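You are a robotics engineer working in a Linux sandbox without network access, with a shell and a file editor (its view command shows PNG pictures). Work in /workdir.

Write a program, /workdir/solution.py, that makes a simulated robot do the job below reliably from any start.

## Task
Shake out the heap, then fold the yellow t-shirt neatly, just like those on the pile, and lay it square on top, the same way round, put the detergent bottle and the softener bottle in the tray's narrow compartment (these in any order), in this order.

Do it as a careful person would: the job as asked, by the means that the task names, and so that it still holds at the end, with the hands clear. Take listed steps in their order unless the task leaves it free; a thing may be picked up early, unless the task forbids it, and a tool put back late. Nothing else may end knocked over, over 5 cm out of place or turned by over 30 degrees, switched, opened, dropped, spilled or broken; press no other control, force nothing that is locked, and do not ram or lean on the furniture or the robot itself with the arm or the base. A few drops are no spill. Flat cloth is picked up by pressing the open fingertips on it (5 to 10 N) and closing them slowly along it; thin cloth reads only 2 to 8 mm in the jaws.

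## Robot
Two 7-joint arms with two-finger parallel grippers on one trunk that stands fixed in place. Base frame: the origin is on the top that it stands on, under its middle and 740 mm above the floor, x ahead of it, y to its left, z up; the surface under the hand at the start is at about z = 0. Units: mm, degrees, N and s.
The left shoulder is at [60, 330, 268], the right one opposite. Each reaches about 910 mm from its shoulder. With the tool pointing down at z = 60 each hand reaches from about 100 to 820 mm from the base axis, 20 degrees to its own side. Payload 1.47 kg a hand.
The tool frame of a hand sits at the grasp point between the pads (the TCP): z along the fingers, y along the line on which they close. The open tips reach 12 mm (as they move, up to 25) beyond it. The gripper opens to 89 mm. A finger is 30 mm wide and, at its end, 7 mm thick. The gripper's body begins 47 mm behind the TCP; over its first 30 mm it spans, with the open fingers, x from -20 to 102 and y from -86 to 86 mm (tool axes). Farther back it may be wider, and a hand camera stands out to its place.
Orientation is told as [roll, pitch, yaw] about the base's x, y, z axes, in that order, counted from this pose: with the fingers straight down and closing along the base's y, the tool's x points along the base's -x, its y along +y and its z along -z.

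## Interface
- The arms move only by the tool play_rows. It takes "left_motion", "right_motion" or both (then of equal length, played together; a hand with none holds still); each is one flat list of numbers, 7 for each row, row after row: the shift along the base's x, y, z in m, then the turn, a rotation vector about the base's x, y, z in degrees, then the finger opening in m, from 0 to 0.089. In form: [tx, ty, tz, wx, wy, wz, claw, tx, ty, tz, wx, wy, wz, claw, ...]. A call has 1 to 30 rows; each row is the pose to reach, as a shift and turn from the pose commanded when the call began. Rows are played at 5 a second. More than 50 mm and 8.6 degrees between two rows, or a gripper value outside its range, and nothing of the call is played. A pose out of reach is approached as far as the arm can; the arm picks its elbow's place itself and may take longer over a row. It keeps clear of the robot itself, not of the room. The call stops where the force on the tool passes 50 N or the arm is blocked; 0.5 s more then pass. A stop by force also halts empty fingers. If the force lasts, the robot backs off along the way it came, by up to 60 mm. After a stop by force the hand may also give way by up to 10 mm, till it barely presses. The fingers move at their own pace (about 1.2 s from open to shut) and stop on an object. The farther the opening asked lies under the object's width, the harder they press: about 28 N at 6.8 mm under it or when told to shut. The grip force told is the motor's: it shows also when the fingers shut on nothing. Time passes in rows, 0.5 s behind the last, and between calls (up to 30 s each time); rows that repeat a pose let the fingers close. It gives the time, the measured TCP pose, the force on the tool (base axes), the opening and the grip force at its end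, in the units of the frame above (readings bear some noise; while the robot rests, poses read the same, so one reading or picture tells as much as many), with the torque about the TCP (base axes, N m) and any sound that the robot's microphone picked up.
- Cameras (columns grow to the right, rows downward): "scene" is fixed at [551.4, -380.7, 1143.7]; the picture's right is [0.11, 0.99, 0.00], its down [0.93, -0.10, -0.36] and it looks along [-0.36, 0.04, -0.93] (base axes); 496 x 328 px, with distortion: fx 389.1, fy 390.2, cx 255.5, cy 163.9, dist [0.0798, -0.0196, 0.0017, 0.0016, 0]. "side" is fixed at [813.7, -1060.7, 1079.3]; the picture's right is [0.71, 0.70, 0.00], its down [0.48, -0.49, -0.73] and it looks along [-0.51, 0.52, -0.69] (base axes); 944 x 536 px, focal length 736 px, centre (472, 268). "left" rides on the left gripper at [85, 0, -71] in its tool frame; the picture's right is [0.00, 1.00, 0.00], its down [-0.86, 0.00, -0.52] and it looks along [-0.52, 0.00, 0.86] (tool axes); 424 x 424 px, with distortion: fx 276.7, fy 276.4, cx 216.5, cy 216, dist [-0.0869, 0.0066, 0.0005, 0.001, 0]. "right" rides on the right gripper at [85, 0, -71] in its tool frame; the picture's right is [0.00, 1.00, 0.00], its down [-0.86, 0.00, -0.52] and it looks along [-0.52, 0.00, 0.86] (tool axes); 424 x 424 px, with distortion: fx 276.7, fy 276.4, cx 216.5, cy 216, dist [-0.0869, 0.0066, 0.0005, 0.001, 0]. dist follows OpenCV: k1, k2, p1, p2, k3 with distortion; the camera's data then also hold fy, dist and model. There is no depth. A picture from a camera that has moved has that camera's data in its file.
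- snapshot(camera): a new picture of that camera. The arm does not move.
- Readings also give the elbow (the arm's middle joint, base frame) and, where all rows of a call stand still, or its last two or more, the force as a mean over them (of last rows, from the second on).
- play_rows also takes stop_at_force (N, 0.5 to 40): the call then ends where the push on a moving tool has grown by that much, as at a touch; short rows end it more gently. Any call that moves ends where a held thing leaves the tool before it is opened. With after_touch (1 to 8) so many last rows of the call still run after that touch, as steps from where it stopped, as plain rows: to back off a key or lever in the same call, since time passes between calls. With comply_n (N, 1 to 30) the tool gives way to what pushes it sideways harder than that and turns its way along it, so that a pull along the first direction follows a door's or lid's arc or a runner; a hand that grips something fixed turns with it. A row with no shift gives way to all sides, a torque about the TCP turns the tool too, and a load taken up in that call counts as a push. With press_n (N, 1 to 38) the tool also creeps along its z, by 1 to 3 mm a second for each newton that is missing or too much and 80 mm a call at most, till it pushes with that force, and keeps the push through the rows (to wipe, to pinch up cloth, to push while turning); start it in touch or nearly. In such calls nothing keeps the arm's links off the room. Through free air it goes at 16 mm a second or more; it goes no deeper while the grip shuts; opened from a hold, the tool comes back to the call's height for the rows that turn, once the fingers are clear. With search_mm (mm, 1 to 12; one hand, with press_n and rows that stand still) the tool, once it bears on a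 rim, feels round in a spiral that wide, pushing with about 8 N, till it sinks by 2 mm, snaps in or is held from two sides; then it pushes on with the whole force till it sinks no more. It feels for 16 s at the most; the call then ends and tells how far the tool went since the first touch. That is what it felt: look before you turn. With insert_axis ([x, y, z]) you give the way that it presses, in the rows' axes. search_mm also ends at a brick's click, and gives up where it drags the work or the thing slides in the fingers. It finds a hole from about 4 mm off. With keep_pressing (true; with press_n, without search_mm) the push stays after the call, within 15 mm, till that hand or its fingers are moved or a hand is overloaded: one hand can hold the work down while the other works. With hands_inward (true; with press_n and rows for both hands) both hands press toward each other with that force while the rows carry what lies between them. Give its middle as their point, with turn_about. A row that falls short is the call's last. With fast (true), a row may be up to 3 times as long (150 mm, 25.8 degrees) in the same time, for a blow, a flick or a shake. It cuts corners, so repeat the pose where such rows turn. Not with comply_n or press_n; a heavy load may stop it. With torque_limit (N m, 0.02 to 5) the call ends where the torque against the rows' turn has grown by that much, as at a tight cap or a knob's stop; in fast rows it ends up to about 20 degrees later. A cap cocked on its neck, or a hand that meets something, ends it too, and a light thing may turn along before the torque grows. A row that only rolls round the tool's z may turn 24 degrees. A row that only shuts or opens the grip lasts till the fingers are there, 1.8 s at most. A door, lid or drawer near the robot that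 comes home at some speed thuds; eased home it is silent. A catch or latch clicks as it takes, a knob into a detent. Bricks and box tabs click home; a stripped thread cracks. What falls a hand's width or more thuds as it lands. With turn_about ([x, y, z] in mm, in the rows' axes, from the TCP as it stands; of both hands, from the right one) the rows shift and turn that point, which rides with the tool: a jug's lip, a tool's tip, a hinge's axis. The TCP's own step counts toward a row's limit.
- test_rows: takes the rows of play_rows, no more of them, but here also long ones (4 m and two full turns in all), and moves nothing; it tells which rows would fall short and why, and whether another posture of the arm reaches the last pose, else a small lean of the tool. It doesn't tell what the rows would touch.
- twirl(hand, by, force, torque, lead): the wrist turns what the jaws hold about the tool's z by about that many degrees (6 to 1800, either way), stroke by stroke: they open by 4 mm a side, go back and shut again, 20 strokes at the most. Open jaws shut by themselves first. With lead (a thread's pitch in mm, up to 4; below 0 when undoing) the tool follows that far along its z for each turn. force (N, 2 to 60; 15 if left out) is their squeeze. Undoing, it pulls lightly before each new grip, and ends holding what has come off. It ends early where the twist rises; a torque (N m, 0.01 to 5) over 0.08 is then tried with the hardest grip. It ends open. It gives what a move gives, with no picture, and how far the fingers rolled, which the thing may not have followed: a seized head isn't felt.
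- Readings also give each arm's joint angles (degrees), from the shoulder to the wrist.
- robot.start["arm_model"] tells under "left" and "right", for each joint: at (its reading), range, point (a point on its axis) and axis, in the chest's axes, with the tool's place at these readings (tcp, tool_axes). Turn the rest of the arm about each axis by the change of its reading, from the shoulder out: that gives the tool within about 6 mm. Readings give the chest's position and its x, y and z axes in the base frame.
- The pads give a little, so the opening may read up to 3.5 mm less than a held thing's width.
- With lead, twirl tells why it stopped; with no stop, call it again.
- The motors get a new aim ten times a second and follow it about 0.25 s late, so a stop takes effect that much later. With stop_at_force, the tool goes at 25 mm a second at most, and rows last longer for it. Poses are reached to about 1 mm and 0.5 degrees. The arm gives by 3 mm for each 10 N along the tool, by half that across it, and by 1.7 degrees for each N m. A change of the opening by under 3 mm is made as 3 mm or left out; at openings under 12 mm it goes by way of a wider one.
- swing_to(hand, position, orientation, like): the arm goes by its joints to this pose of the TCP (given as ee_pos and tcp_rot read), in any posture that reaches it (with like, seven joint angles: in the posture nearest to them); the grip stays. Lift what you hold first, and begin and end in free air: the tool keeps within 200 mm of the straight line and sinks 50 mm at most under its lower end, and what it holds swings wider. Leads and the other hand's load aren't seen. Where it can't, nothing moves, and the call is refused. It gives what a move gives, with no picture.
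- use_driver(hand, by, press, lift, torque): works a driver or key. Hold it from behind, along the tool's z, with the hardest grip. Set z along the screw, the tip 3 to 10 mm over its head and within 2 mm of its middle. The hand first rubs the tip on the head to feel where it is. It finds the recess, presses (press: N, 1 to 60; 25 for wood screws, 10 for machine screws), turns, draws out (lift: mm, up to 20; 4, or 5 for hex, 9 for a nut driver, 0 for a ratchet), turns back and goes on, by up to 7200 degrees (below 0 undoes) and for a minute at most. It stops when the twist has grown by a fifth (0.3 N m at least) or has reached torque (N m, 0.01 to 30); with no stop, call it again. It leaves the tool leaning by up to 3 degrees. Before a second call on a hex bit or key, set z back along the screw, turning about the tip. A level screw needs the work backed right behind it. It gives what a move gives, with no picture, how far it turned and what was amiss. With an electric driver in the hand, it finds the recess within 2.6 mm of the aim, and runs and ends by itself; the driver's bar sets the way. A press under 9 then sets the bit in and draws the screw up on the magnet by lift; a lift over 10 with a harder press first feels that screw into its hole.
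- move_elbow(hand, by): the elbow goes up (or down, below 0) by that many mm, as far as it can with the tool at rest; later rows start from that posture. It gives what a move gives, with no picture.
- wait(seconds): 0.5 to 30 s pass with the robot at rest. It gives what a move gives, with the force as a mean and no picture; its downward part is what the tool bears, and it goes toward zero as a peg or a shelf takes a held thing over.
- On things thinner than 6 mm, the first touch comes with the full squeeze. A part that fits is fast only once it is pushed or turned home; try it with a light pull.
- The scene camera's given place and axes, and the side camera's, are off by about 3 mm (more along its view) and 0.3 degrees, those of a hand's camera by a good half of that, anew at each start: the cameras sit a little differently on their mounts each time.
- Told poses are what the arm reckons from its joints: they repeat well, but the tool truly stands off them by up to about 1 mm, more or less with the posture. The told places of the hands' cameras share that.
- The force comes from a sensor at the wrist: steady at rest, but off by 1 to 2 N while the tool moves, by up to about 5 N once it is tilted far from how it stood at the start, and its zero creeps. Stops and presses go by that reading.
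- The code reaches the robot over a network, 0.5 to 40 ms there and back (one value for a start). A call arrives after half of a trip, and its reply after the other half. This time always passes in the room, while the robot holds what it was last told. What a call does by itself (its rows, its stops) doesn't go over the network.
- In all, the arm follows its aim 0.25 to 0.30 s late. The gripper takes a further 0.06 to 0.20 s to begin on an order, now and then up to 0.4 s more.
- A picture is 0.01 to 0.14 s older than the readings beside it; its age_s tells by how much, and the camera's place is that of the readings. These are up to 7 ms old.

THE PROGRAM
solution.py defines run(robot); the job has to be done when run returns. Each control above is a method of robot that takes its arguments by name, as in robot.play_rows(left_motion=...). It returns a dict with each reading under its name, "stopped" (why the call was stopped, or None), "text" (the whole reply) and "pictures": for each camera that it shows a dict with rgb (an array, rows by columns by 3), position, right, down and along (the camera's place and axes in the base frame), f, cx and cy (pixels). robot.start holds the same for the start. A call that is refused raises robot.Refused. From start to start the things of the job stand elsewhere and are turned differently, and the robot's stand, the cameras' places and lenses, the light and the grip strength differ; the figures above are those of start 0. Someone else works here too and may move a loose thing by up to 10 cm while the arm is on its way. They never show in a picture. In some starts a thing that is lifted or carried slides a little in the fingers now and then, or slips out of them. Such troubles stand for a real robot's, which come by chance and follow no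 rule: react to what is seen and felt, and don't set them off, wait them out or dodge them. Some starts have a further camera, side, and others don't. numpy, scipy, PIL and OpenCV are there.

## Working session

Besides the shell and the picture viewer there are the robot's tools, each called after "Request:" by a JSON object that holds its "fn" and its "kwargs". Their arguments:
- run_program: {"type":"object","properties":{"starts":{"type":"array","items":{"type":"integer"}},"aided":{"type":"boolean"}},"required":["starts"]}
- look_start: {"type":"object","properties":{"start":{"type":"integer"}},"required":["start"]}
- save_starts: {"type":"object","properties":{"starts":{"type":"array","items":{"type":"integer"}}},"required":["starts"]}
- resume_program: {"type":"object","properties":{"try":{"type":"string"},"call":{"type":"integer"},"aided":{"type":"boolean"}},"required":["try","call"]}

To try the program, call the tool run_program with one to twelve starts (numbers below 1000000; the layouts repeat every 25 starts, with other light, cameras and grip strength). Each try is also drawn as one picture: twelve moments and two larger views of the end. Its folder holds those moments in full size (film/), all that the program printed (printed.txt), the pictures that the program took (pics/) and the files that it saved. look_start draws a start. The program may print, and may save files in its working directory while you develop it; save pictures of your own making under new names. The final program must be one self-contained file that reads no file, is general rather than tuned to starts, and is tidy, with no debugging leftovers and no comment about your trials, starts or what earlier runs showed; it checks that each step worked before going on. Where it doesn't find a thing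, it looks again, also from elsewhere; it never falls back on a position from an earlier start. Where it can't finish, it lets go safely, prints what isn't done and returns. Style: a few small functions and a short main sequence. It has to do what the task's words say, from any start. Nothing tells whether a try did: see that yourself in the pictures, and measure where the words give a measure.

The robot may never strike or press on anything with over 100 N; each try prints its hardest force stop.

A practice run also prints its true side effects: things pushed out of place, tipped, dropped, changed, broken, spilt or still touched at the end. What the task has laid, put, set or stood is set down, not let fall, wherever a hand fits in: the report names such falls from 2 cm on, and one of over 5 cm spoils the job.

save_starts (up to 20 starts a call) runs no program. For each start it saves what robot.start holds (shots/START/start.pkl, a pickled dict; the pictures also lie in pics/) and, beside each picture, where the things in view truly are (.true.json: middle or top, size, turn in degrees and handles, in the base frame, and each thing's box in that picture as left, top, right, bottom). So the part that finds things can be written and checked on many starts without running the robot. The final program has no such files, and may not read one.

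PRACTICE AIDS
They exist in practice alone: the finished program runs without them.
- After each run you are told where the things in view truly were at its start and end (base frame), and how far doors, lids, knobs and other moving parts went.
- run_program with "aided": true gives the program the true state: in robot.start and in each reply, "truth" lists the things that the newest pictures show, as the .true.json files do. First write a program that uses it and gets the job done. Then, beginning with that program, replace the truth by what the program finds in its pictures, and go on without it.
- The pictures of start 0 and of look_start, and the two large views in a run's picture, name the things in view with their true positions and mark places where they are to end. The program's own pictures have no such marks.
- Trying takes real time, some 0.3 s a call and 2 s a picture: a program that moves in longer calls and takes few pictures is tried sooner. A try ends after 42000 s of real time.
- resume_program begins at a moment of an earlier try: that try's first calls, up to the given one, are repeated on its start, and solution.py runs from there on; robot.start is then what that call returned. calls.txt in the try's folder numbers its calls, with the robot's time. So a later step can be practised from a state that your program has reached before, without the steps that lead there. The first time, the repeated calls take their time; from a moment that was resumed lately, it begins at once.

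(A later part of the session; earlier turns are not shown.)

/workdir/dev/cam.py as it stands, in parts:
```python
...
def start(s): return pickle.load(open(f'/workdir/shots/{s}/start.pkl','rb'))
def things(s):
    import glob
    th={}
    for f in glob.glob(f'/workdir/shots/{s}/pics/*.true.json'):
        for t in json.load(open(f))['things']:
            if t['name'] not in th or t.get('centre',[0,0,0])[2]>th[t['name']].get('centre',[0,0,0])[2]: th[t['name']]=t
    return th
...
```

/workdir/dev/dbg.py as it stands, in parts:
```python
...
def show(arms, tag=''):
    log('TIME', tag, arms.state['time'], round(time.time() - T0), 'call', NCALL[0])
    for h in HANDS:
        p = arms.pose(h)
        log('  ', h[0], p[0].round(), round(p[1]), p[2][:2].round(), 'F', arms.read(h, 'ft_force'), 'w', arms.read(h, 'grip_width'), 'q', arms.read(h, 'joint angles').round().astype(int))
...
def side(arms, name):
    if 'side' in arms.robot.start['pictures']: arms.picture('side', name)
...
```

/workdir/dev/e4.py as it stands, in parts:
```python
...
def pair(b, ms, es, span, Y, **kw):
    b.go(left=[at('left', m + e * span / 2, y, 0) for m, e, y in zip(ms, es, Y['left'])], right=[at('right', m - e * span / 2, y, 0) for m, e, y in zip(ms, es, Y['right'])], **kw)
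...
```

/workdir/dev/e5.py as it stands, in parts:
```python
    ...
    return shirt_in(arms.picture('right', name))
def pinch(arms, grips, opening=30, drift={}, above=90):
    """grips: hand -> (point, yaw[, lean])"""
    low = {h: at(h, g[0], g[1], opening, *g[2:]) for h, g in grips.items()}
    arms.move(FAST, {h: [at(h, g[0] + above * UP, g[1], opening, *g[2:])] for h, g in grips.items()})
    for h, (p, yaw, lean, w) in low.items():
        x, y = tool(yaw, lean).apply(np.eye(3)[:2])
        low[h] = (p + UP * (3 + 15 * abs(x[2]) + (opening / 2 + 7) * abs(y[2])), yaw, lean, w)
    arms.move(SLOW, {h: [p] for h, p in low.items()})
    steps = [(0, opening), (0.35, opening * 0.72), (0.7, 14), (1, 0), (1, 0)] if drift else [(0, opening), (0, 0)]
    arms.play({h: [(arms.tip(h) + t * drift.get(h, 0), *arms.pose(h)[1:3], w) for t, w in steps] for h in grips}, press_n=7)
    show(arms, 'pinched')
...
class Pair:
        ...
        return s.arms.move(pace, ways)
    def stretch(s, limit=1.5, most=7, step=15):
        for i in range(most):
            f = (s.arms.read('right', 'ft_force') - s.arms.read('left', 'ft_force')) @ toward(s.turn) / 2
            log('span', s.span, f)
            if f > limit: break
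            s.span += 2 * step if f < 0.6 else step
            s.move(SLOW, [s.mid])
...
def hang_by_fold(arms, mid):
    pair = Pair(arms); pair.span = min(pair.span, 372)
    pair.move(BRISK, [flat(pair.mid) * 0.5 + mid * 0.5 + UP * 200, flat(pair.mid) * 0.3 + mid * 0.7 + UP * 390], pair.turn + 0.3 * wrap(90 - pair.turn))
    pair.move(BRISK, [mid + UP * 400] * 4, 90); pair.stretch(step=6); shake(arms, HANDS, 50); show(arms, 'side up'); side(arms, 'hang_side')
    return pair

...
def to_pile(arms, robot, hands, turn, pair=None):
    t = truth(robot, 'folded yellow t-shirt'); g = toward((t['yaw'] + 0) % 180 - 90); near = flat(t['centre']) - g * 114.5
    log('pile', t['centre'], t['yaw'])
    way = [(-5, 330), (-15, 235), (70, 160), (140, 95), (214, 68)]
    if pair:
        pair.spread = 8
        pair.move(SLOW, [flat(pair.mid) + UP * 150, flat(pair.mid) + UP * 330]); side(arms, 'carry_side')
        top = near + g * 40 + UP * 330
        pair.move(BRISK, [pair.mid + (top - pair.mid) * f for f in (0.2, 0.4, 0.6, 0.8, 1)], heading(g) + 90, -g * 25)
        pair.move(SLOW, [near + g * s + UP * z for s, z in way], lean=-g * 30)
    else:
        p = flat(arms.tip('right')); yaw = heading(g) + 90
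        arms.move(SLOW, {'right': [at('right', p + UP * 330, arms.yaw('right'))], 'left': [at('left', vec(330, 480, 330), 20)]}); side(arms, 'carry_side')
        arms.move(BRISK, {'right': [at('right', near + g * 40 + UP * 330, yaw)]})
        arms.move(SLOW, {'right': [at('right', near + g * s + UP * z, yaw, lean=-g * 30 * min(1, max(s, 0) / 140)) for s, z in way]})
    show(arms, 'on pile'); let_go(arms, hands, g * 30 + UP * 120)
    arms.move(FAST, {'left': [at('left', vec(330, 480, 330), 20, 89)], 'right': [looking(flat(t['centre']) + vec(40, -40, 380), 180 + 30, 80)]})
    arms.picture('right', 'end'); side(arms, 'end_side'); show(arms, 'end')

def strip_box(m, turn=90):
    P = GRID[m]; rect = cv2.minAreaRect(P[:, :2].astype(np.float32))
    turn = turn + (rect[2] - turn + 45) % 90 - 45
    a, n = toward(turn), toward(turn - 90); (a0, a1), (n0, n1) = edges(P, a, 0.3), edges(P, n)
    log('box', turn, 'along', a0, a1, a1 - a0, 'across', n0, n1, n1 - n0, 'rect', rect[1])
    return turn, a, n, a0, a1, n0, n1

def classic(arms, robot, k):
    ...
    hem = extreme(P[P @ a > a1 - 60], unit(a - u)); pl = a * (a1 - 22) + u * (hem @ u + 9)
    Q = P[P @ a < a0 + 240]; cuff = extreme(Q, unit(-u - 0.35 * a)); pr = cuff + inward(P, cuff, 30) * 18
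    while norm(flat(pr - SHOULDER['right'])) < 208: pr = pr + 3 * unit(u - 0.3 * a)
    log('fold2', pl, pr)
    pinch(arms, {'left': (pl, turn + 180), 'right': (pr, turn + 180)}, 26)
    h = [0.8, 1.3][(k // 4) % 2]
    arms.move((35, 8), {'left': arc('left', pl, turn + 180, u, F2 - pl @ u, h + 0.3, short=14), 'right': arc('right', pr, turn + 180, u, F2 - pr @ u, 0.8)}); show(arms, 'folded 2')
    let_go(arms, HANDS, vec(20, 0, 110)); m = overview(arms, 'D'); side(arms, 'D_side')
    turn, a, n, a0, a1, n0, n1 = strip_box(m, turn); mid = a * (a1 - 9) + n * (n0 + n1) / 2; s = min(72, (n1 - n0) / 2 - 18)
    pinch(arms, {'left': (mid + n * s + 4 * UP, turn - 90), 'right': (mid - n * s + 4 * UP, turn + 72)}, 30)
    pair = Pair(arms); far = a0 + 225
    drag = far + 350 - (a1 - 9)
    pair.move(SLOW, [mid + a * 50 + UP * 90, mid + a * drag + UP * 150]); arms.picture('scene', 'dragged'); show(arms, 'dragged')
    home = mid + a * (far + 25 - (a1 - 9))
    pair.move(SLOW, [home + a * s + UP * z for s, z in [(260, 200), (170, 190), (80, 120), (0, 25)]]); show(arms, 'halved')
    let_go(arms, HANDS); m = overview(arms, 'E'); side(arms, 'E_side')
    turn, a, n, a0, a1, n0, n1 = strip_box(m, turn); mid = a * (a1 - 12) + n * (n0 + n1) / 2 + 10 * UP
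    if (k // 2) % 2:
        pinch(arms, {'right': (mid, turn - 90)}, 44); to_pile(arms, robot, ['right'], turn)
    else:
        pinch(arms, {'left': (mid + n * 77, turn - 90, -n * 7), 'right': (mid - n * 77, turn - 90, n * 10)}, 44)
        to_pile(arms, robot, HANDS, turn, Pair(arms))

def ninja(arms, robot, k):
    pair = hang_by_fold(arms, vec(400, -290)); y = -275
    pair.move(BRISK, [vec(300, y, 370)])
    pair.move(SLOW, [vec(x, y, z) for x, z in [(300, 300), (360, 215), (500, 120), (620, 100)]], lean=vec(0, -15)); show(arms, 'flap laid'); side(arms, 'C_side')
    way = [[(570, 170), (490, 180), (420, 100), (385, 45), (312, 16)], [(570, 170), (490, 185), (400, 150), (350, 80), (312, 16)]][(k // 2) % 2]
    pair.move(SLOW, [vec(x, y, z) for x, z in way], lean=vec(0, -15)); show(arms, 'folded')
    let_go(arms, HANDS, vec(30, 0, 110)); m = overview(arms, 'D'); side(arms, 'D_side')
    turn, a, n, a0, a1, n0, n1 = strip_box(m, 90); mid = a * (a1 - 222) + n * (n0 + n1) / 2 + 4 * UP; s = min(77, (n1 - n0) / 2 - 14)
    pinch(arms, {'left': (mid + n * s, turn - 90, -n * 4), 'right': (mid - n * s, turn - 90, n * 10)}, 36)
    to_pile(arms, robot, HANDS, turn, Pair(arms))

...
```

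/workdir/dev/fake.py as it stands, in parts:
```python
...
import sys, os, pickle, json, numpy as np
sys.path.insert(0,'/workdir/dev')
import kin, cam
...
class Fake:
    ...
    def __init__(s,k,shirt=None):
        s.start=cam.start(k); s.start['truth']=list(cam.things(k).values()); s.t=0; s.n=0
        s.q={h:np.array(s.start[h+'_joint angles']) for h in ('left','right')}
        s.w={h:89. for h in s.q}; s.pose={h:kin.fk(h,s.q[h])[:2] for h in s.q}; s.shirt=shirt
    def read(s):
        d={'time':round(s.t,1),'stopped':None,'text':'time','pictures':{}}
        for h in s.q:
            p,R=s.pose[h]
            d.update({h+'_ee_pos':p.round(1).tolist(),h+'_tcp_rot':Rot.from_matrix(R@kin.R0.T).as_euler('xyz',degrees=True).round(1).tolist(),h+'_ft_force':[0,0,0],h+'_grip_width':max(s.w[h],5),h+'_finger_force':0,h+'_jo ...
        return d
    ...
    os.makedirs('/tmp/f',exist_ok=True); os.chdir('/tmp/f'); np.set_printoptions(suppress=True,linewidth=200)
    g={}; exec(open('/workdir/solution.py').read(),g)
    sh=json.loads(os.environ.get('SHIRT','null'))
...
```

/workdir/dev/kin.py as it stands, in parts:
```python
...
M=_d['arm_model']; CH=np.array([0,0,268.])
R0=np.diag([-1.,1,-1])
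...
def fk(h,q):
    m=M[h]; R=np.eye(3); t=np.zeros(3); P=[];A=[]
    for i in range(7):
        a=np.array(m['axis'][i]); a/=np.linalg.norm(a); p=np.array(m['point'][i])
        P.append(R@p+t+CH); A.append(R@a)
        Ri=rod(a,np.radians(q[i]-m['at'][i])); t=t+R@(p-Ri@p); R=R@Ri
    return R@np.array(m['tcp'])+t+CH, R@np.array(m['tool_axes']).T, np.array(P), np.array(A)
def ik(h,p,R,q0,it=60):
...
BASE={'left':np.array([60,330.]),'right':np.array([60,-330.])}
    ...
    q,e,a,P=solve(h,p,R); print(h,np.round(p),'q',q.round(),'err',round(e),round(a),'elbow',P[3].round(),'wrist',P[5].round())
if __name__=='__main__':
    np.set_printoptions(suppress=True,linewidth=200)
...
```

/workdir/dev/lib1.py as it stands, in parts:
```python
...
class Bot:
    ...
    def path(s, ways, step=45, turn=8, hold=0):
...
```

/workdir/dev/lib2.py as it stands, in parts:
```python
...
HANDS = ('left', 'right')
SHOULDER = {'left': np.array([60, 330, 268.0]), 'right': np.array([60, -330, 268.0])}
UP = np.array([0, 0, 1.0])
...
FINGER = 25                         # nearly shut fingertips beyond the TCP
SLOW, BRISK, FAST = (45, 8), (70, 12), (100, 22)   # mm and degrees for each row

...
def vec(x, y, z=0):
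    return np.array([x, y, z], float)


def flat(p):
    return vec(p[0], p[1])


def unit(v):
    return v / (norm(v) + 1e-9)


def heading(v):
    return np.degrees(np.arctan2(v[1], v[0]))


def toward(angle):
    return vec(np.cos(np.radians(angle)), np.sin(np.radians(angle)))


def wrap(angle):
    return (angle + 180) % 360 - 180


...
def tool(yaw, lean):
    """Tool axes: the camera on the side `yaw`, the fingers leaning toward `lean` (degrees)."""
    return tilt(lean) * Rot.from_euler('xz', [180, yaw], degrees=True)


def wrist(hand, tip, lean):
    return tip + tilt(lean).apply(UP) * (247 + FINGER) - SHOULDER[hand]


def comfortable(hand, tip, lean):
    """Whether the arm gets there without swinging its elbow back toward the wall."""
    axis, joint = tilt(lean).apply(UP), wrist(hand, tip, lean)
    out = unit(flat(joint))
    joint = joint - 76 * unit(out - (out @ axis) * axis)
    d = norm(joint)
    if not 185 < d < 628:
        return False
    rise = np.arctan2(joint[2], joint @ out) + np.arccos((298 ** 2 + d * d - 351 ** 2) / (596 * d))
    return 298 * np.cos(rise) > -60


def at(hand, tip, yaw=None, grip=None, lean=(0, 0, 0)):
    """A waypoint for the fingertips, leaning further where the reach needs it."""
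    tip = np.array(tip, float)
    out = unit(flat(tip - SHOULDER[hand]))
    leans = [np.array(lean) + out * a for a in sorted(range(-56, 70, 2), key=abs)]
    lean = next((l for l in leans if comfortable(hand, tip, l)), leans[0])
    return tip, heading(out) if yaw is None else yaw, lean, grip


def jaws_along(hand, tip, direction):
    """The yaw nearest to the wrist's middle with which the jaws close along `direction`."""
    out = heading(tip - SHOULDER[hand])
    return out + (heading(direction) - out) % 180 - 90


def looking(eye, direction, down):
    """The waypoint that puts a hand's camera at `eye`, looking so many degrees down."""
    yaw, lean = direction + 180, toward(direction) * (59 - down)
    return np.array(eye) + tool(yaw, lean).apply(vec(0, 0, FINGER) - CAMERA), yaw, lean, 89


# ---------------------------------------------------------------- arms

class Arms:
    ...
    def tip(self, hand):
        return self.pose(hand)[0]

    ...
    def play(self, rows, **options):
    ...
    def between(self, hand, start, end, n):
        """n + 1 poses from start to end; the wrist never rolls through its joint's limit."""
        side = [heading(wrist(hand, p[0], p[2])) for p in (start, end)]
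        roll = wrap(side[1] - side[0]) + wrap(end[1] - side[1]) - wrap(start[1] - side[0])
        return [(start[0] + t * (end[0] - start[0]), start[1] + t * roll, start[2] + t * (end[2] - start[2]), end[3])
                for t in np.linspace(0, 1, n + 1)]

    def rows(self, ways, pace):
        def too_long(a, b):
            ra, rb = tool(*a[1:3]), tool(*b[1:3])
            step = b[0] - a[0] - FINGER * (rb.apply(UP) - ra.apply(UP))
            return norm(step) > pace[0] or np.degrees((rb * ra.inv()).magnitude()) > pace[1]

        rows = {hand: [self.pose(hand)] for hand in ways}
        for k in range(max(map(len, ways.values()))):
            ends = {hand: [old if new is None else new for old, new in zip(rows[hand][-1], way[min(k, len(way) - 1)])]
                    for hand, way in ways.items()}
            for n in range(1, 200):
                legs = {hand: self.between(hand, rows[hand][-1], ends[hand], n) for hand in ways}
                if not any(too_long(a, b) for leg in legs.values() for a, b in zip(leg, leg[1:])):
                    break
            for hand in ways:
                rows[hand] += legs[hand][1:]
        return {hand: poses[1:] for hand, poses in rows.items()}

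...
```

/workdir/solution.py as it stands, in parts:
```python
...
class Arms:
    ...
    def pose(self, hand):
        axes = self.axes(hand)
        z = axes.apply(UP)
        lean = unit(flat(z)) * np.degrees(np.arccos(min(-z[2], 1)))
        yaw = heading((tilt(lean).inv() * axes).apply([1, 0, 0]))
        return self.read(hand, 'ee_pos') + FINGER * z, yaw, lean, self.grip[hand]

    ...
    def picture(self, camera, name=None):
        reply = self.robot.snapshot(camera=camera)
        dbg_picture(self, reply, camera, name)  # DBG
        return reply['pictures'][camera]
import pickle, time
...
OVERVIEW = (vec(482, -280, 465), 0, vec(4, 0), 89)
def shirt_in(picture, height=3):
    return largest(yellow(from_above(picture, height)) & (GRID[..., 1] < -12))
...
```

```bash
cd /workdir/dev; cat > fake2.py <<'E'
"""Kinematics-only stand-in: row limits, reach, elbow, arm-arm clearance."""
import sys, os, pickle, json, numpy as np, cv2
sys.path.insert(0,'/workdir/dev')
import kin, cam
from scipy.spatial.transform import Rotation as Rot
class Refused(Exception): pass
def spheres(h,q,w):
    p,R,P,A=kin.fk(h,q); S=[]
    def seg(a,b,r,tag,n=5):
        for t in np.linspace(0,1,n): S.append((*(a+(b-a)*t),r,tag))
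    sh=np.r_[kin.BASE[h],268]; j6=p-247*R[:,2]
    seg(sh*[1,1,0],sh*[1,1,.6],50,0); seg(sh,sh,72,1,1); seg(sh,P[3],55,2,6)
    a5=A[4]*np.sign(A[4]@(j6-P[3])); w5=P[4]+a5*((j6-P[4])@a5)
    seg(P[3],w5-a5*250,55,3,3); seg(w5-a5*250,w5,46,4,7); seg(w5,j6,52,5,3); seg(j6,p-130*R[:,2],42,6,4)
    for y in (-22,22): seg(p+R@[0,y,-130],p+R@[0,y,-85],34,7,2)
    for y in (-1,1): seg(p+R@[0,y*(32+w*.35),-65],p+R@[0,y*(w/2+2),12],16,8,4)
    seg(p+R@[92,0,-83],p+R@[50,0,-100],27,9,3)
    return np.array(S)
class Fake:
    Refused=Refused
    def __init__(s,k):
        s.start=cam.start(k); s.start['truth']=list(cam.things(k).values()); s.t=0; s.n=0
        s.q={h:np.array(s.start[h+'_joint angles']) for h in ('left','right')}
        s.w={h:89. for h in s.q}; s.pose={h:kin.fk(h,s.q[h])[:2] for h in s.q}
    def read(s):
        d={'time':round(s.t,1),'stopped':None,'text':'time','pictures':{}}
        for h in s.q:
            p,R=s.pose[h]
            d.update({h+'_ee_pos':p.round(1).tolist(),h+'_tcp_rot':Rot.from_matrix(R@kin.R0.T).as_euler('xyz',degrees=True).round(1).tolist(),h+'_ft_force':[0,(2 if h=='right' else -2),0],h+'_grip_width':max(s.w[h],5),h+'_finger_force':0,h+'_joint angles':s.q[h].round(1).tolist()})
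        return d
    def snapshot(s,camera):
        s.n+=1; d=s.read(); d['pictures']={camera:s.start['pictures'][camera]}; d['truth']=s.start['truth']; return d
    def wait(s,seconds): s.t+=seconds; return s.read()
    def play_rows(s,left_motion=None,right_motion=None,fast=False,**kw):
        s.n+=1; k=3 if fast else 1; M={h:np.array(m).reshape(-1,7) for h,m in (('left',left_motion),('right',right_motion)) if m is not None}
        P0=dict(s.pose); msg={}; n=len(next(iter(M.values()))); assert n<=30 and all(len(m)==n for m in M.values()); worst=12
        for i in range(n):
            for h,m in M.items():
                r=m[i]; p=P0[h][0]+r[:3]*1000; R=Rot.from_rotvec(r[3:6],degrees=True).as_matrix()@P0[h][1]; pp,RR=s.pose[h]
                a=np.degrees(Rot.from_matrix(R@RR.T).magnitude())
                if np.linalg.norm(p-pp)>50*k or a>8.6*k: msg[h,'row']=(i,np.linalg.norm(p-pp),a)
                s.q[h],e,ea,P=kin.ik(h,p,R,s.q[h],it=10); s.pose[h]=(p,R); s.w[h]=r[6]*1000
                if e>4 or ea>2: msg[h,'short']=(i,p.round(),round(e),round(ea),s.q[h].round())
                if P[3][0]<-20 and P[3][0]<msg.get((h,'elbow'),(0,0,[0]))[2][0]: msg[h,'elbow']=(i,p.round(),P[3].round(),s.q[h].round())
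                if abs(s.q[h][6])>165 or s.q[h][3]>176 or abs(s.q[h][4])>120: msg[h,'limit']=(i,p.round(),s.q[h].round())
            a,b=[spheres(h,s.q[h],s.w[h]) for h in s.q]
            D=np.linalg.norm(a[:,None,:3]-b[None,:,:3],axis=2)-a[:,None,3]-b[None,:,3]; u,v=np.unravel_index(D.argmin(),D.shape)
            if D.min()<worst+13: 
                if 'near' not in msg or D.min()<msg['near'][1]: msg['near']=(i,round(D.min()),'parts',a[u,4],b[v,4],s.pose['left'][0].round(),s.pose['right'][0].round())
        f=sys._getframe(1); tr=[]
        while f and f.f_code.co_name!='run': tr.append(f'{f.f_code.co_name}:{f.f_lineno}'); f=f.f_back
        for a,b in msg.items(): print('call',s.n,tr[-1],a,*b)
        s.t+=n*.2+.5+(4 if 'press_n' in kw else 0)
        return s.read()
def poly(g,pts,o,a):
    c,s=np.cos(np.radians(a)),np.sin(np.radians(a)); P=np.array(pts,float)@np.array([[c,s],[-s,c]])+o
    m=np.zeros(g['GRID'].shape[:2],np.uint8); cv2.fillPoly(m,[((P-g['GRID'][0,0,:2])/2)[:,::-1].round().astype(np.int32)],1); return m>0
HALF=[(16,0),(12,35),(0,50),(12,62),(43,135),(110,245),(200,200),(175,157),(435,157)]
SHIRT=HALF+[(a,-s) for a,s in HALF[::-1]]
if __name__=='__main__':
    os.makedirs('/tmp/f',exist_ok=True); os.chdir('/tmp/f'); np.set_printoptions(suppress=True,linewidth=200)
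    g={}; exec(open('/workdir/solution.py').read(),g)
    old=g['Arms'].picture; oldin=g['shirt_in']
    def picture(s,c,name=None):
        p=old(s,c,name)
        if name=='heap': return cam.L(f'/workdir/runs/00{6 if k<12 else 7}_start{k}/heap.pkl')[0]
        if name=='drag': return cam.L('/workdir/runs/007_start13/drag.pkl')[0]
        return dict(p,name=name)
    def shirt_in(p,*a,**kw):
        n=p.get('name')
        if n=='A': return poly(g,[(0,-155),(0,155),(-300,155),(-300,-155)],(485,-275),0)
        if n=='B': return poly(g,SHIRT,(280,-185),-20) if k%2 else poly(g,SHIRT,(230,-260),0)
        if n=='C': return poly(g,[(a,max(s,-94)) for a,s in SHIRT],(432,-580),94)
        if n=='D': return poly(g,[(a,np.clip(s,-94,94)) for a,s in SHIRT],*(((395,-500),90) if k%2 else ((432,-580),94)))
        if n=='E': return poly(g,[(a,np.clip(s,-94,94)) for a,s in np.minimum(SHIRT,(229,999))],(415,-355),94)
        return oldin(p,*a,**kw)
    g['Arms'].picture=picture; g['shirt_in']=shirt_in
    for k in map(int,sys.argv[1:]):
        f=Fake(k); print('start',k); g['run'](f); print('  time',round(f.t),'calls',f.n)
        t=open('log.txt').read()
        if 'Traceback' in t: print(t[t.index('Traceback'):][:1500]); break
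E
time python3 fake2.py 0 1 2 3
```

```text
start 0
call 28 to_state_b:355 ('right', 'elbow') 4 [ 366. -270.  328.] [ -56. -349.  541.] [ 10. -33.   1. 131.   0.  81.  11.]
call 31 to_state_b:362 ('right', 'elbow') 0 [ 336. -234.  257.] [ -61. -353.  539.] [ 13. -35.   6. 143.   2.  75.  17.]
call 45 classic:413 ('right', 'elbow') 3 [ 300. -420.  239.] [ -46. -289.  543.] [-22. -33.  -3. 143.   5.  82.  31.]
call 54 classic:418 near 7 18 parts 4.0 5.0 [ 475. -150.  119.] [ 331. -160.  119.]
call 55 classic:418 near 0 18 parts 4.0 5.0 [ 475. -150.   76.] [ 331. -160.   75.]
call 56 classic:418 near 1 19 parts 4.0 5.0 [ 475. -150.   32.] [ 331. -159.   32.]
call 57 classic:421 near 5 0 parts 4.0 5.0 [464.  11. 175.] [320.   1. 175.]
call 59 classic:423 near 4 -20 parts 4.0 5.0 [ 474. -143.  215.] [ 333. -151.  215.]
call 60 classic:424 near 0 21 parts 5.0 5.0 [ 482. -307.   49.] [ 342. -323.   50.]
call 61 classic:424 near 1 -15 parts 5.0 5.0 [ 481. -307.  149.] [ 347. -323.  149.]
call 62 classic:424 near 0 0 parts 7.0 8.0 [ 469. -245.  172.] [ 364. -317.  192.]
call 65 classic:429 ('right', 'elbow') 3 [ 353. -170.  198.] [ -34. -342.  550.] [ 15. -28.  15. 149.   3.  56.  24.]
call 65 classic:429 near 3 19 parts 7.0 9.0 [461. -69. 166.] [ 353. -170.  198.]
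call 68 classic:430 near 8 0 parts 7.0 9.0 [ 479. -131.  355.] [ 326. -140.  355.]
call 70 classic:430 near 0 10 parts 7.0 9.0 [ 473. -104.  354.] [ 323. -132.  355.]
call 71 classic:430 near 4 14 parts 7.0 9.0 [240. 187. 255.] [267.  33. 256.]
call 73 classic:430 near 3 5 parts 7.0 9.0 [480. 234. 213.] [509.  83. 213.]
  time 121 calls 76
start 1
call 47 ninja:440 near 5 -16 parts 7.0 9.0 [ 470. -282.  119.] [ 322. -284.  118.]
call 48 ninja:440 near 0 -11 parts 7.0 9.0 [ 470. -282.   78.] [ 320. -285.   76.]
call 49 ninja:440 near 0 -3 parts 7.0 9.0 [ 470. -282.   37.] [ 317. -285.   33.]
call 50 ninja:441 near 4 -28 parts 5.0 5.0 [ 470. -279.  219.] [ 325. -284.  219.]
call 52 ninja:441 near 0 -14 parts 8.0 9.0 [ 464. -238.  353.] [ 321. -262.  353.]
call 55 ninja:441 near 3 5 parts 7.0 9.0 [511. 231. 213.] [497.  78. 213.]
  time 93 calls 58
start 2
call 28 to_state_b:355 ('right', 'elbow') 4 [ 366. -270.  328.] [ -56. -350.  541.] [ 10. -33.   1. 131.   0.  81.  11.]
call 31 to_state_b:362 ('right', 'elbow') 0 [ 336. -234.  257.] [ -62. -353.  539.] [ 13. -35.   6. 143.   2.  74.  17.]
call 45 classic:413 ('right', 'elbow') 3 [ 300. -420.  239.] [ -46. -289.  543.] [-22. -33.  -3. 143.   5.  82.  31.]
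call 54 classic:418 near 7 18 parts 4.0 5.0 [ 475. -150.  119.] [ 331. -159.  119.]
call 55 classic:418 near 0 19 parts 4.0 5.0 [ 475. -150.   76.] [ 331. -159.   75.]
call 56 classic:418 near 1 19 parts 4.0 5.0 [ 475. -150.   32.] [ 331. -159.   32.]
call 57 classic:421 near 5 0 parts 4.0 5.0 [464.  11. 175.] [320.   1. 175.]
call 59 classic:423 near 4 -20 parts 4.0 5.0 [ 474. -144.  215.] [ 333. -151.  215.]
call 60 classic:424 near 0 22 parts 5.0 5.0 [ 482. -307.   49.] [ 342. -323.   50.]
call 61 classic:424 near 1 -15 parts 5.0 5.0 [ 481. -307.  149.] [ 347. -323.  149.]
call 62 classic:424 near 0 0 parts 7.0 8.0 [ 469. -245.  172.] [ 364. -317.  192.]
call 68 classic:427 ('left', 'elbow') 4 [352. 373. 345.] [-35. 355. 549.] [  8. -29. -13. 123.  -4.  94.   2.]
  time 120 calls 76
start 3
call 1 to_state_a:323 ('right', 'elbow') 6 [  62. -614.  264.] [ -27. -152.  490.] [-69. -51. -19. 152. -12.  68. -19.]
call 47 ninja:440 near 5 -15 parts 7.0 9.0 [ 470. -282.  119.] [ 322. -284.  118.]
call 48 ninja:440 near 0 -11 parts 7.0 9.0 [ 470. -282.   78.] [ 319. -285.   76.]
call 49 ninja:440 near 1 -3 parts 7.0 9.0 [ 470. -282.   37.] [ 317. -285.   33.]
call 50 ninja:441 near 4 -28 parts 5.0 5.0 [ 470. -279.  219.] [ 325. -284.  219.]
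call 52 ninja:441 near 0 -12 parts 8.0 9.0 [ 470. -238.  353.] [ 327. -263.  353.]
call 55 ninja:441 near 3 9 parts 7.0 9.0 [592. 256. 213.] [606. 101. 213.]
  time 93 calls 58
real	0m9.641s
user	0m9.502s
sys	0m0.232s
```

```bash
cd /workdir; ls runs/007_start14/film runs/007_start14/pics shots/14/pics; python3 dev/mont.py 2 760 shots/14/pics/*side.png shots/14/pics/*scene.png runs/007_start14/two_side.pkl shots/0/pics/*scene.png; cat runs/007_start14/printed.txt | tail -5
```

```text
runs/007_start14/film:
00_0s.png
01_6s.png
02_12s.png
03_17s.png
04_24s.png
05_33s.png
06_33s.png
07_40s.png
08_46s.png
09_55s.png
10_64s.png
11_69s.png

runs/007_start14/pics:
000_left.json
000_left.png
000_right.json
000_right.png
000_scene.json
000_scene.png
000_side.json
000_side.png
002_right.json
002_right.png
008_right.json
008_right.png
012_left.json
012_left.png
016_left.json
016_left.png
024_side.json
024_side.png
030_right.json
030_right.png
037_side.json
037_side.png
042_right.json
042_right.png
043_side.json
043_side.png

shots/14/pics:
000_left.json
000_left.png
000_left.true.json
000_right.json
000_right.png
000_right.true.json
000_scene.json
000_scene.png
000_scene.true.json
000_side.json
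000_side.png
000_side.true.json
```

View /workdir/dev/v.png

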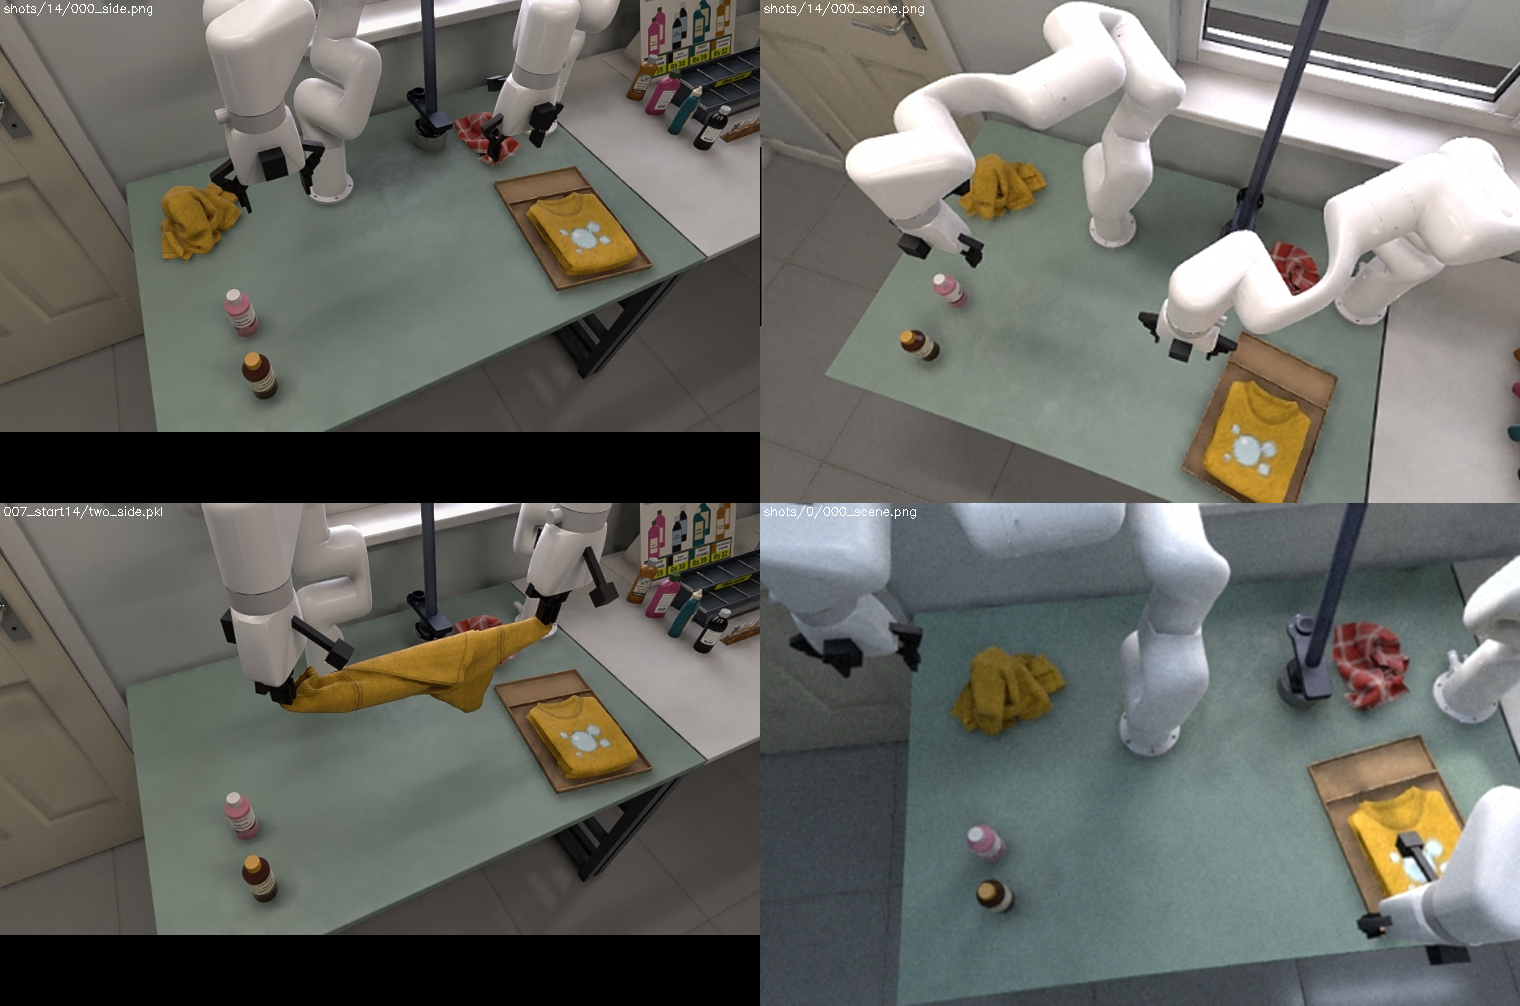

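```bash
cd /workdir/dev; python3 - <<'E'
s=open('lib2.py').read()
a=s.index('def wrist(hand'); b=s.index('def jaws_along')
s=s[:a]+'''def wrist(hand, tip, lean):
    """The wrist's middle seen from the shoulder, and the tool's axis; for one lean or many."""
    size = norm(lean, axis=-1, keepdims=True) + 1e-9
    axis = np.cos(np.radians(size)) * UP - np.sin(np.radians(size)) * lean / size
    return tip + axis * (247 + FINGER) - SHOULDER[hand], axis


def comfortable(hand, tip, leans):
    """With which leans the arm gets there without swinging its elbow back toward the wall."""
    joint, axis = wrist(hand, tip, leans)
    out = unit(joint * (1, 1, 0))
    joint = joint - 76 * unit(out - (out * axis).sum(1, keepdims=True) * axis)
    d = norm(joint, axis=1)
    bend = np.arccos(np.clip((298 ** 2 + d * d - 351 ** 2) / (596 * d), -1, 1))
    rise = np.arctan2(joint[:, 2], (joint * out).sum(1)) + bend
    return (185 < d) & (d < 628) & (298 * np.cos(rise) > -100)


def eased(hand, tip, lean):
    """The lean nearest to the wished one that the reach allows."""
    leans = lean + unit(flat(tip - SHOULDER[hand])) * LEANS[:, None]
    return leans[np.argmax(comfortable(hand, tip, leans))]


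def shared_leans(tips, lean):
    """Leans for two hands close together that keep their wrists apart."""
    apart = unit(flat(tips['left'] - tips['right'])) * SPREAD
    leans = {'left': lean + LEAN_GRID - apart, 'right': lean + LEAN_GRID + apart}
    best = np.argmax(np.all([comfortable(hand, tips[hand], leans[hand]) for hand in HANDS], 0))
    return {hand: leans[hand][best] for hand in HANDS}


def at(hand, tip, yaw=None, grip=None, lean=(0, 0, 0)):
    """A waypoint for the fingertips; the yaw defaults to the middle of the wrist's range."""
    yaw = heading(tip - SHOULDER[hand]) if yaw is None else yaw
    return tip, yaw, eased(hand, tip, np.array(lean)), grip


'''+s[b:]
s=s.replace("return v / (norm(v) + 1e-9)","return v / (norm(v, axis=-1, keepdims=True) + 1e-9)")
s=s.replace("SLOW, BRISK","""SPREAD = 7                          # degrees by which two close hands lean apart
LEANS = np.array(sorted(range(-56, 70), key=abs))
LEAN_GRID = np.array(sorted(((x, y, 0) for x in range(-50, 51, 2) for y in range(-50, 51, 2)), key=norm))
SLOW, BRISK""",1)
s=s.replace("heading(wrist(hand, p[0], p[2]))","heading(wrist(hand, p[0], p[2])[0])")
s=s.replace('''        return [(start[0] + t * (end[0] - start[0]), start[1] + t * roll, start[2] + t * (end[2] - start[2]), end[3])
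                for t in np.linspace(0, 1, n + 1)]''','''        steps = [(start[0] + t * (end[0] - start[0]), start[1] + t * roll, end[3], start[2] + t * (end[2] - start[2]))
                 for t in np.arange(1, n + 1) / n]
        return [start] + [at(hand, *step) for step in steps]''')
s=s.replace("for n in range(1, 200):","least = max(norm(ends[hand][0] - rows[hand][-1][0]) for hand in ways) // pace[0]\n            for n in range(max(int(least), 1), 200):")
open('lib2.py','w').write(s)
s=open('e5.py').read()
a=s.index('def pinch('); b=s.index('    def stretch')
s=s[:a]+'''def close_together(tips):
    return len(tips) == 2 and norm(tips['left'] - tips['right']) < 190
def both(tips, yaws, grip, lean=vec(0, 0)):
    leans = shared_leans(tips, lean) if close_together(tips) else {h: lean for h in tips}
    return {h: at(h, tips[h], yaws[h], grip, leans[h]) for h in tips}
def pinch(arms, grips, opening=30, drift={}, above=80):
    """grips: hand -> (point, yaw)"""
    tips, yaws = ({h: g[i] for h, g in grips.items()} for i in (0, 1))
    low = both(tips, yaws, opening); high = both({h: p + above * UP for h, p in tips.items()}, yaws, opening)
    ways = {h: [high[h]] for h in grips}
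    if close_together(tips):
        ways['left'].insert(0, at('left', high['left'][0] + vec(40, 150, 60), yaws['left'], opening))
    arms.move(FAST, ways)
    for h, (p, yaw, lean, w) in low.items():
        x, y = tool(yaw, lean).apply(np.eye(3)[:2])
        low[h] = (p + UP * (3 + 15 * abs(x[2]) + (opening / 2 + 7) * abs(y[2])), yaw, lean, w)
    arms.move(SLOW, {h: [p] for h, p in low.items()})
    steps = [(0, opening), (0.35, opening * 0.72), (0.7, 14), (1, 0), (1, 0)] if drift else [(0, opening), (0, 0)]
    arms.play({h: [(arms.tip(h) + t * drift.get(h, 0), *arms.pose(h)[1:3], w) for t, w in steps] for h in grips}, press_n=7)
    show(arms, 'pinched')
def let_go(arms, hands, away=vec(0, 0, 100), opening=30):
    arms.move(SLOW, {h: [(None, None, None, opening)] for h in hands})
    tips, yaws = {h: arms.tip(h) + away for h in hands}, {h: arms.yaw(h) for h in hands}
    ways = {h: [(arms.tip(h) + 35 * UP, None, None, None), high] for h, high in both(tips, yaws, opening).items()}
    if close_together(tips):
        ways['left'].append(at('left', tips['left'] + vec(0, 150, 60), yaws['left']))
    arms.move(BRISK, ways)
class Pair:
    def __init__(s, arms, span=None):
        s.arms = arms; d = flat(arms.tip('left') - arms.tip('right'))
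        s.span = span or norm(d); s.turn = heading(d); s.mid = (arms.tip('left') + arms.tip('right')) / 2
        s.yaw = {h: arms.yaw(h) - s.turn for h in HANDS}
    def move(s, pace, mids, turn=None, lean=vec(0, 0)):
        ways = []
        turns = np.linspace(s.turn, s.turn if turn is None else s.turn + wrap(turn - s.turn), len(mids) + 1)[1:]
        for s.mid, s.turn in zip(mids, turns):
            half = toward(s.turn) * s.span / 2
            ways.append(both({'left': s.mid + half, 'right': s.mid - half}, {h: s.turn + s.yaw[h] for h in HANDS}, 0, lean))
        return s.arms.move(pace, {h: [w[h] for w in ways] for h in HANDS})
'''+s[b:]
s=s.replace("        pair.spread = 8\n","")
s=s.replace("(mid + n * 77, turn - 90, -n * 7)","(mid + n * 78, turn - 90)").replace("(mid - n * 77, turn - 90, n * 10)","(mid - n * 78, turn - 90)")
s=s.replace("(mid + n * s, turn - 90, -n * 4)","(mid + n * s, turn - 90)").replace("(mid - n * s, turn - 90, n * 10)","(mid - n * s, turn - 90)")
s=s.replace("s = min(77, (n1 - n0) / 2 - 14)","s = max(76, (n1 - n0) / 2 - 16)").replace("s = min(72, (n1 - n0) / 2 - 18)","s = 70")
s=s.replace("[(300, 300), (360, 215), (500, 120), (620, 100)]","[(280, 300), (340, 215), (480, 120), (600, 100)]").replace("pair.move(BRISK, [vec(300, y, 370)])","pair.move(BRISK, [vec(280, y, 370)])")
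s=s.replace("pair.move(SLOW, [vec(x, y, z) for x, z in way]","pair.move(SLOW, [vec(x - 20, y, z) for x, z in way]")
s=s.replace("let_go(arms, hands, g * 30 + UP * 120)","let_go(arms, hands, g * 30 + UP * 120, 44)")
open('e5.py','w').write(s)
s=open('fake2.py').read()
s=s.replace("P[3][0]<-20","P[3][0]<-48").replace("(395,-500),90","(375,-495),90")
open('fake2.py','w').write(s)
E
cat lib2.py dbg.py see2.py e5.py > ../solution.py; time python3 fake2.py 0 1 2 3 4 5; grep -A2 "TIME pinched\|TIME halved\|TIME on pile" /tmp/f/log.txt | tail -12
```

```text
start 0
call 35 classic:429 ('right', 'elbow') 1 [ 314. -442.  425.] [ -53. -367.  541.] [  9. -33. -21. 110. -10. 106. -52.]
call 74 classic:459 ('left', 'elbow') 3 [331. 481. 355.] [-51. 333. 544.] [ -6. -31. -16. 123.  -8.  90.   0.]
  time 123 calls 76
start 1
call 56 ninja:470 ('left', 'elbow') 2 [331. 481. 355.] [-49. 330. 545.] [ -8. -31. -15. 123.  -7.  90.  -0.]
  time 93 calls 58
start 2
call 35 classic:429 ('right', 'elbow') 1 [ 314. -442.  425.] [ -53. -367.  541.] [  9. -33. -21. 110. -10. 106. -52.]
call 68 classic:456 ('left', 'elbow') 7 [331. 481. 355.] [-48. 328. 545.] [ -8. -31. -15. 123.  -7.  90.  -1.]
  time 121 calls 76
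start 3
  time 94 calls 58
start 4
call 35 classic:429 ('right', 'elbow') 1 [ 314. -442.  425.] [ -53. -367.  541.] [  9. -33. -21. 110. -10. 106. -52.]
  time 123 calls 76
start 5
  time 93 calls 58
--
TIME pinched 59.2 13 call 377
   l [ 289. -287.    3.] -20 [-0. -0.] F [ 0. -2.  0.] w 5.0 q [67 51  4 75 -4 54 52]
   r [ 616. -412.   45.] -21 [-0. -0.] F [0. 2. 0.] w 5.0 q [ -6  29  -2 106   1  46  11]
--
TIME pinched 81.8 14 call 393
   l [ 452. -282.   17.] 0 [-13. -16.] F [ 0. -2.  0.] w 5.0 q [50 64  3 52 20 61 42]
   r [ 296. -282.   14.] 0 [  1. -16.] F [0. 2. 0.] w 5.0 q [ 20 -15   2 170 -27  34  45]
--
TIME on pile 89.5 14 call 397
   l [563. 226.  68.] 91 [-22.  -2.] F [ 0. -2.  0.] w 5.0 q [10 36 -1 88  6 78 98]
   r [566.  70.  68.] 91 [-22.  13.] F [0. 2. 0.] w 5.0 q [ 30  58  -1  53  22  84 -67]
real	0m14.278s
user	0m14.167s
sys	0m0.201s
```

```bash
cd /workdir/dev; python3 - <<'E'
s=open('e5.py').read()
a=s.index('def ninja('); b=s.index("    let_go(arms, HANDS, vec(30, 0, 110))")
s=s[:a]+'''def ninja(arms, robot, k):
    pair = hang_by_fold(arms, vec(400, -290)); u = toward(10); H = vec(362, -280) - 79 * u
    pair.move(BRISK, [H - 15 * u + 370 * UP], 100)
    pair.move(SLOW, [H + x * u + z * UP for x, z in [(-15, 300), (48, 215), (188, 120), (308, 100)]], lean=vec(0, -15)); show(arms, 'flap laid'); side(arms, 'C_side')
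    way = [[(258, 170), (178, 180), (108, 100), (73, 45), (0, 16)], [(258, 170), (178, 185), (88, 150), (38, 80), (0, 16)]][(k // 2) % 2]
    pair.move(SLOW, [H + x * u + z * UP for x, z in way], lean=vec(0, -15)); show(arms, 'folded')
'''+s[b:]
s=s.replace("strip_box(m, 90)","strip_box(m, 100)").replace("vec(330, 480, 330)","vec(370, 480, 330)")
open('e5.py','w').write(s)
s=open('fake2.py').read()
s=s.replace("(375,-495),90","(400,-495),100")
open('fake2.py','w').write(s)
E
cat lib2.py dbg.py see2.py e5.py > ../solution.py; python3 fake2.py 6 7 8 9 10 11; grep -A2 "TIME pinched\|TIME halved\|TIME on pile" /tmp/f/log.txt | tail -7
```

```text
start 6
call 35 classic:429 ('right', 'elbow') 1 [ 314. -442.  425.] [ -53. -367.  541.] [  9. -33. -21. 110. -10. 106. -52.]
  time 121 calls 76
start 7
  time 94 calls 58
start 8
call 35 classic:429 ('right', 'elbow') 1 [ 314. -442.  425.] [ -53. -368.  541.] [  9. -33. -21. 110. -10. 106. -52.]
  time 123 calls 76
start 9
  time 94 calls 58
start 10
call 35 classic:429 ('right', 'elbow') 1 [ 314. -442.  425.] [ -53. -368.  541.] [  9. -33. -21. 110. -10. 106. -52.]
  time 121 calls 76
start 11
  time 94 calls 58
TIME pinched 82.0 14 call 393
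   l [ 441. -270.   18.] 10 [-17. -17.] F [ 0. -2.  0.] w 5.0 q [48 61  3 58 24 61 48]
   r [ 286. -298.   14.] 10 [ -3. -15.] F [0. 2. 0.] w 5.0 q [ 16 -16   2 170 -22  36  27]
--
TIME on pile 89.7 14 call 397
   l [470. 237.  68.] 89 [-30.  -6.] F [ 0. -2.  0.] w 5.0 q [  8  26  -1 106  10  78  91]
   r [467.  80.  68.] 89 [-30.   7.] F [0. 2. 0.] w 5.0 q [ 36  48  -2  71  24  84 -62]
```

```bash
cd /workdir/dev; sed -i 's/u = toward(10); H = vec(362, -280)/u = toward(20); H = vec(380, -278)/; s/370 \* UP\], 100)/370 * UP], 110)/; s/strip_box(m, 100)/strip_box(m, 110)/' e5.py; sed -i 's/(400,-495),100/(453,-478),110/' fake2.py; cat lib2.py dbg.py see2.py e5.py > ../solution.py; python3 fake2.py 1 3; grep -A2 "TIME pinched\|TIME halved\|TIME on pile" /tmp/f/log.txt | tail -7
```

```text
start 1
  time 93 calls 58
start 3
  time 94 calls 58
TIME pinched 82.2 4 call 107
   l [ 454. -251.   15.] 20 [-15. -14.] F [ 0. -2.  0.] w 5.0 q [48 59  3 60 21 61 59]
   r [ 306. -305.   12.] 20 [ -1. -10.] F [0. 2. 0.] w 5.0 q [  9 -15   2 170 -18  30   7]
--
TIME on pile 90.1 4 call 111
   l [562. 255.  68.] 96 [-17.   2.] F [ 0. -2.  0.] w 5.0 q [ 10  31  -2  96   2  70 104]
   r [578.  98.  68.] 96 [-19.  16.] F [0. 2. 0.] w 5.0 q [ 31  59   0  52  24  79 -72]
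```

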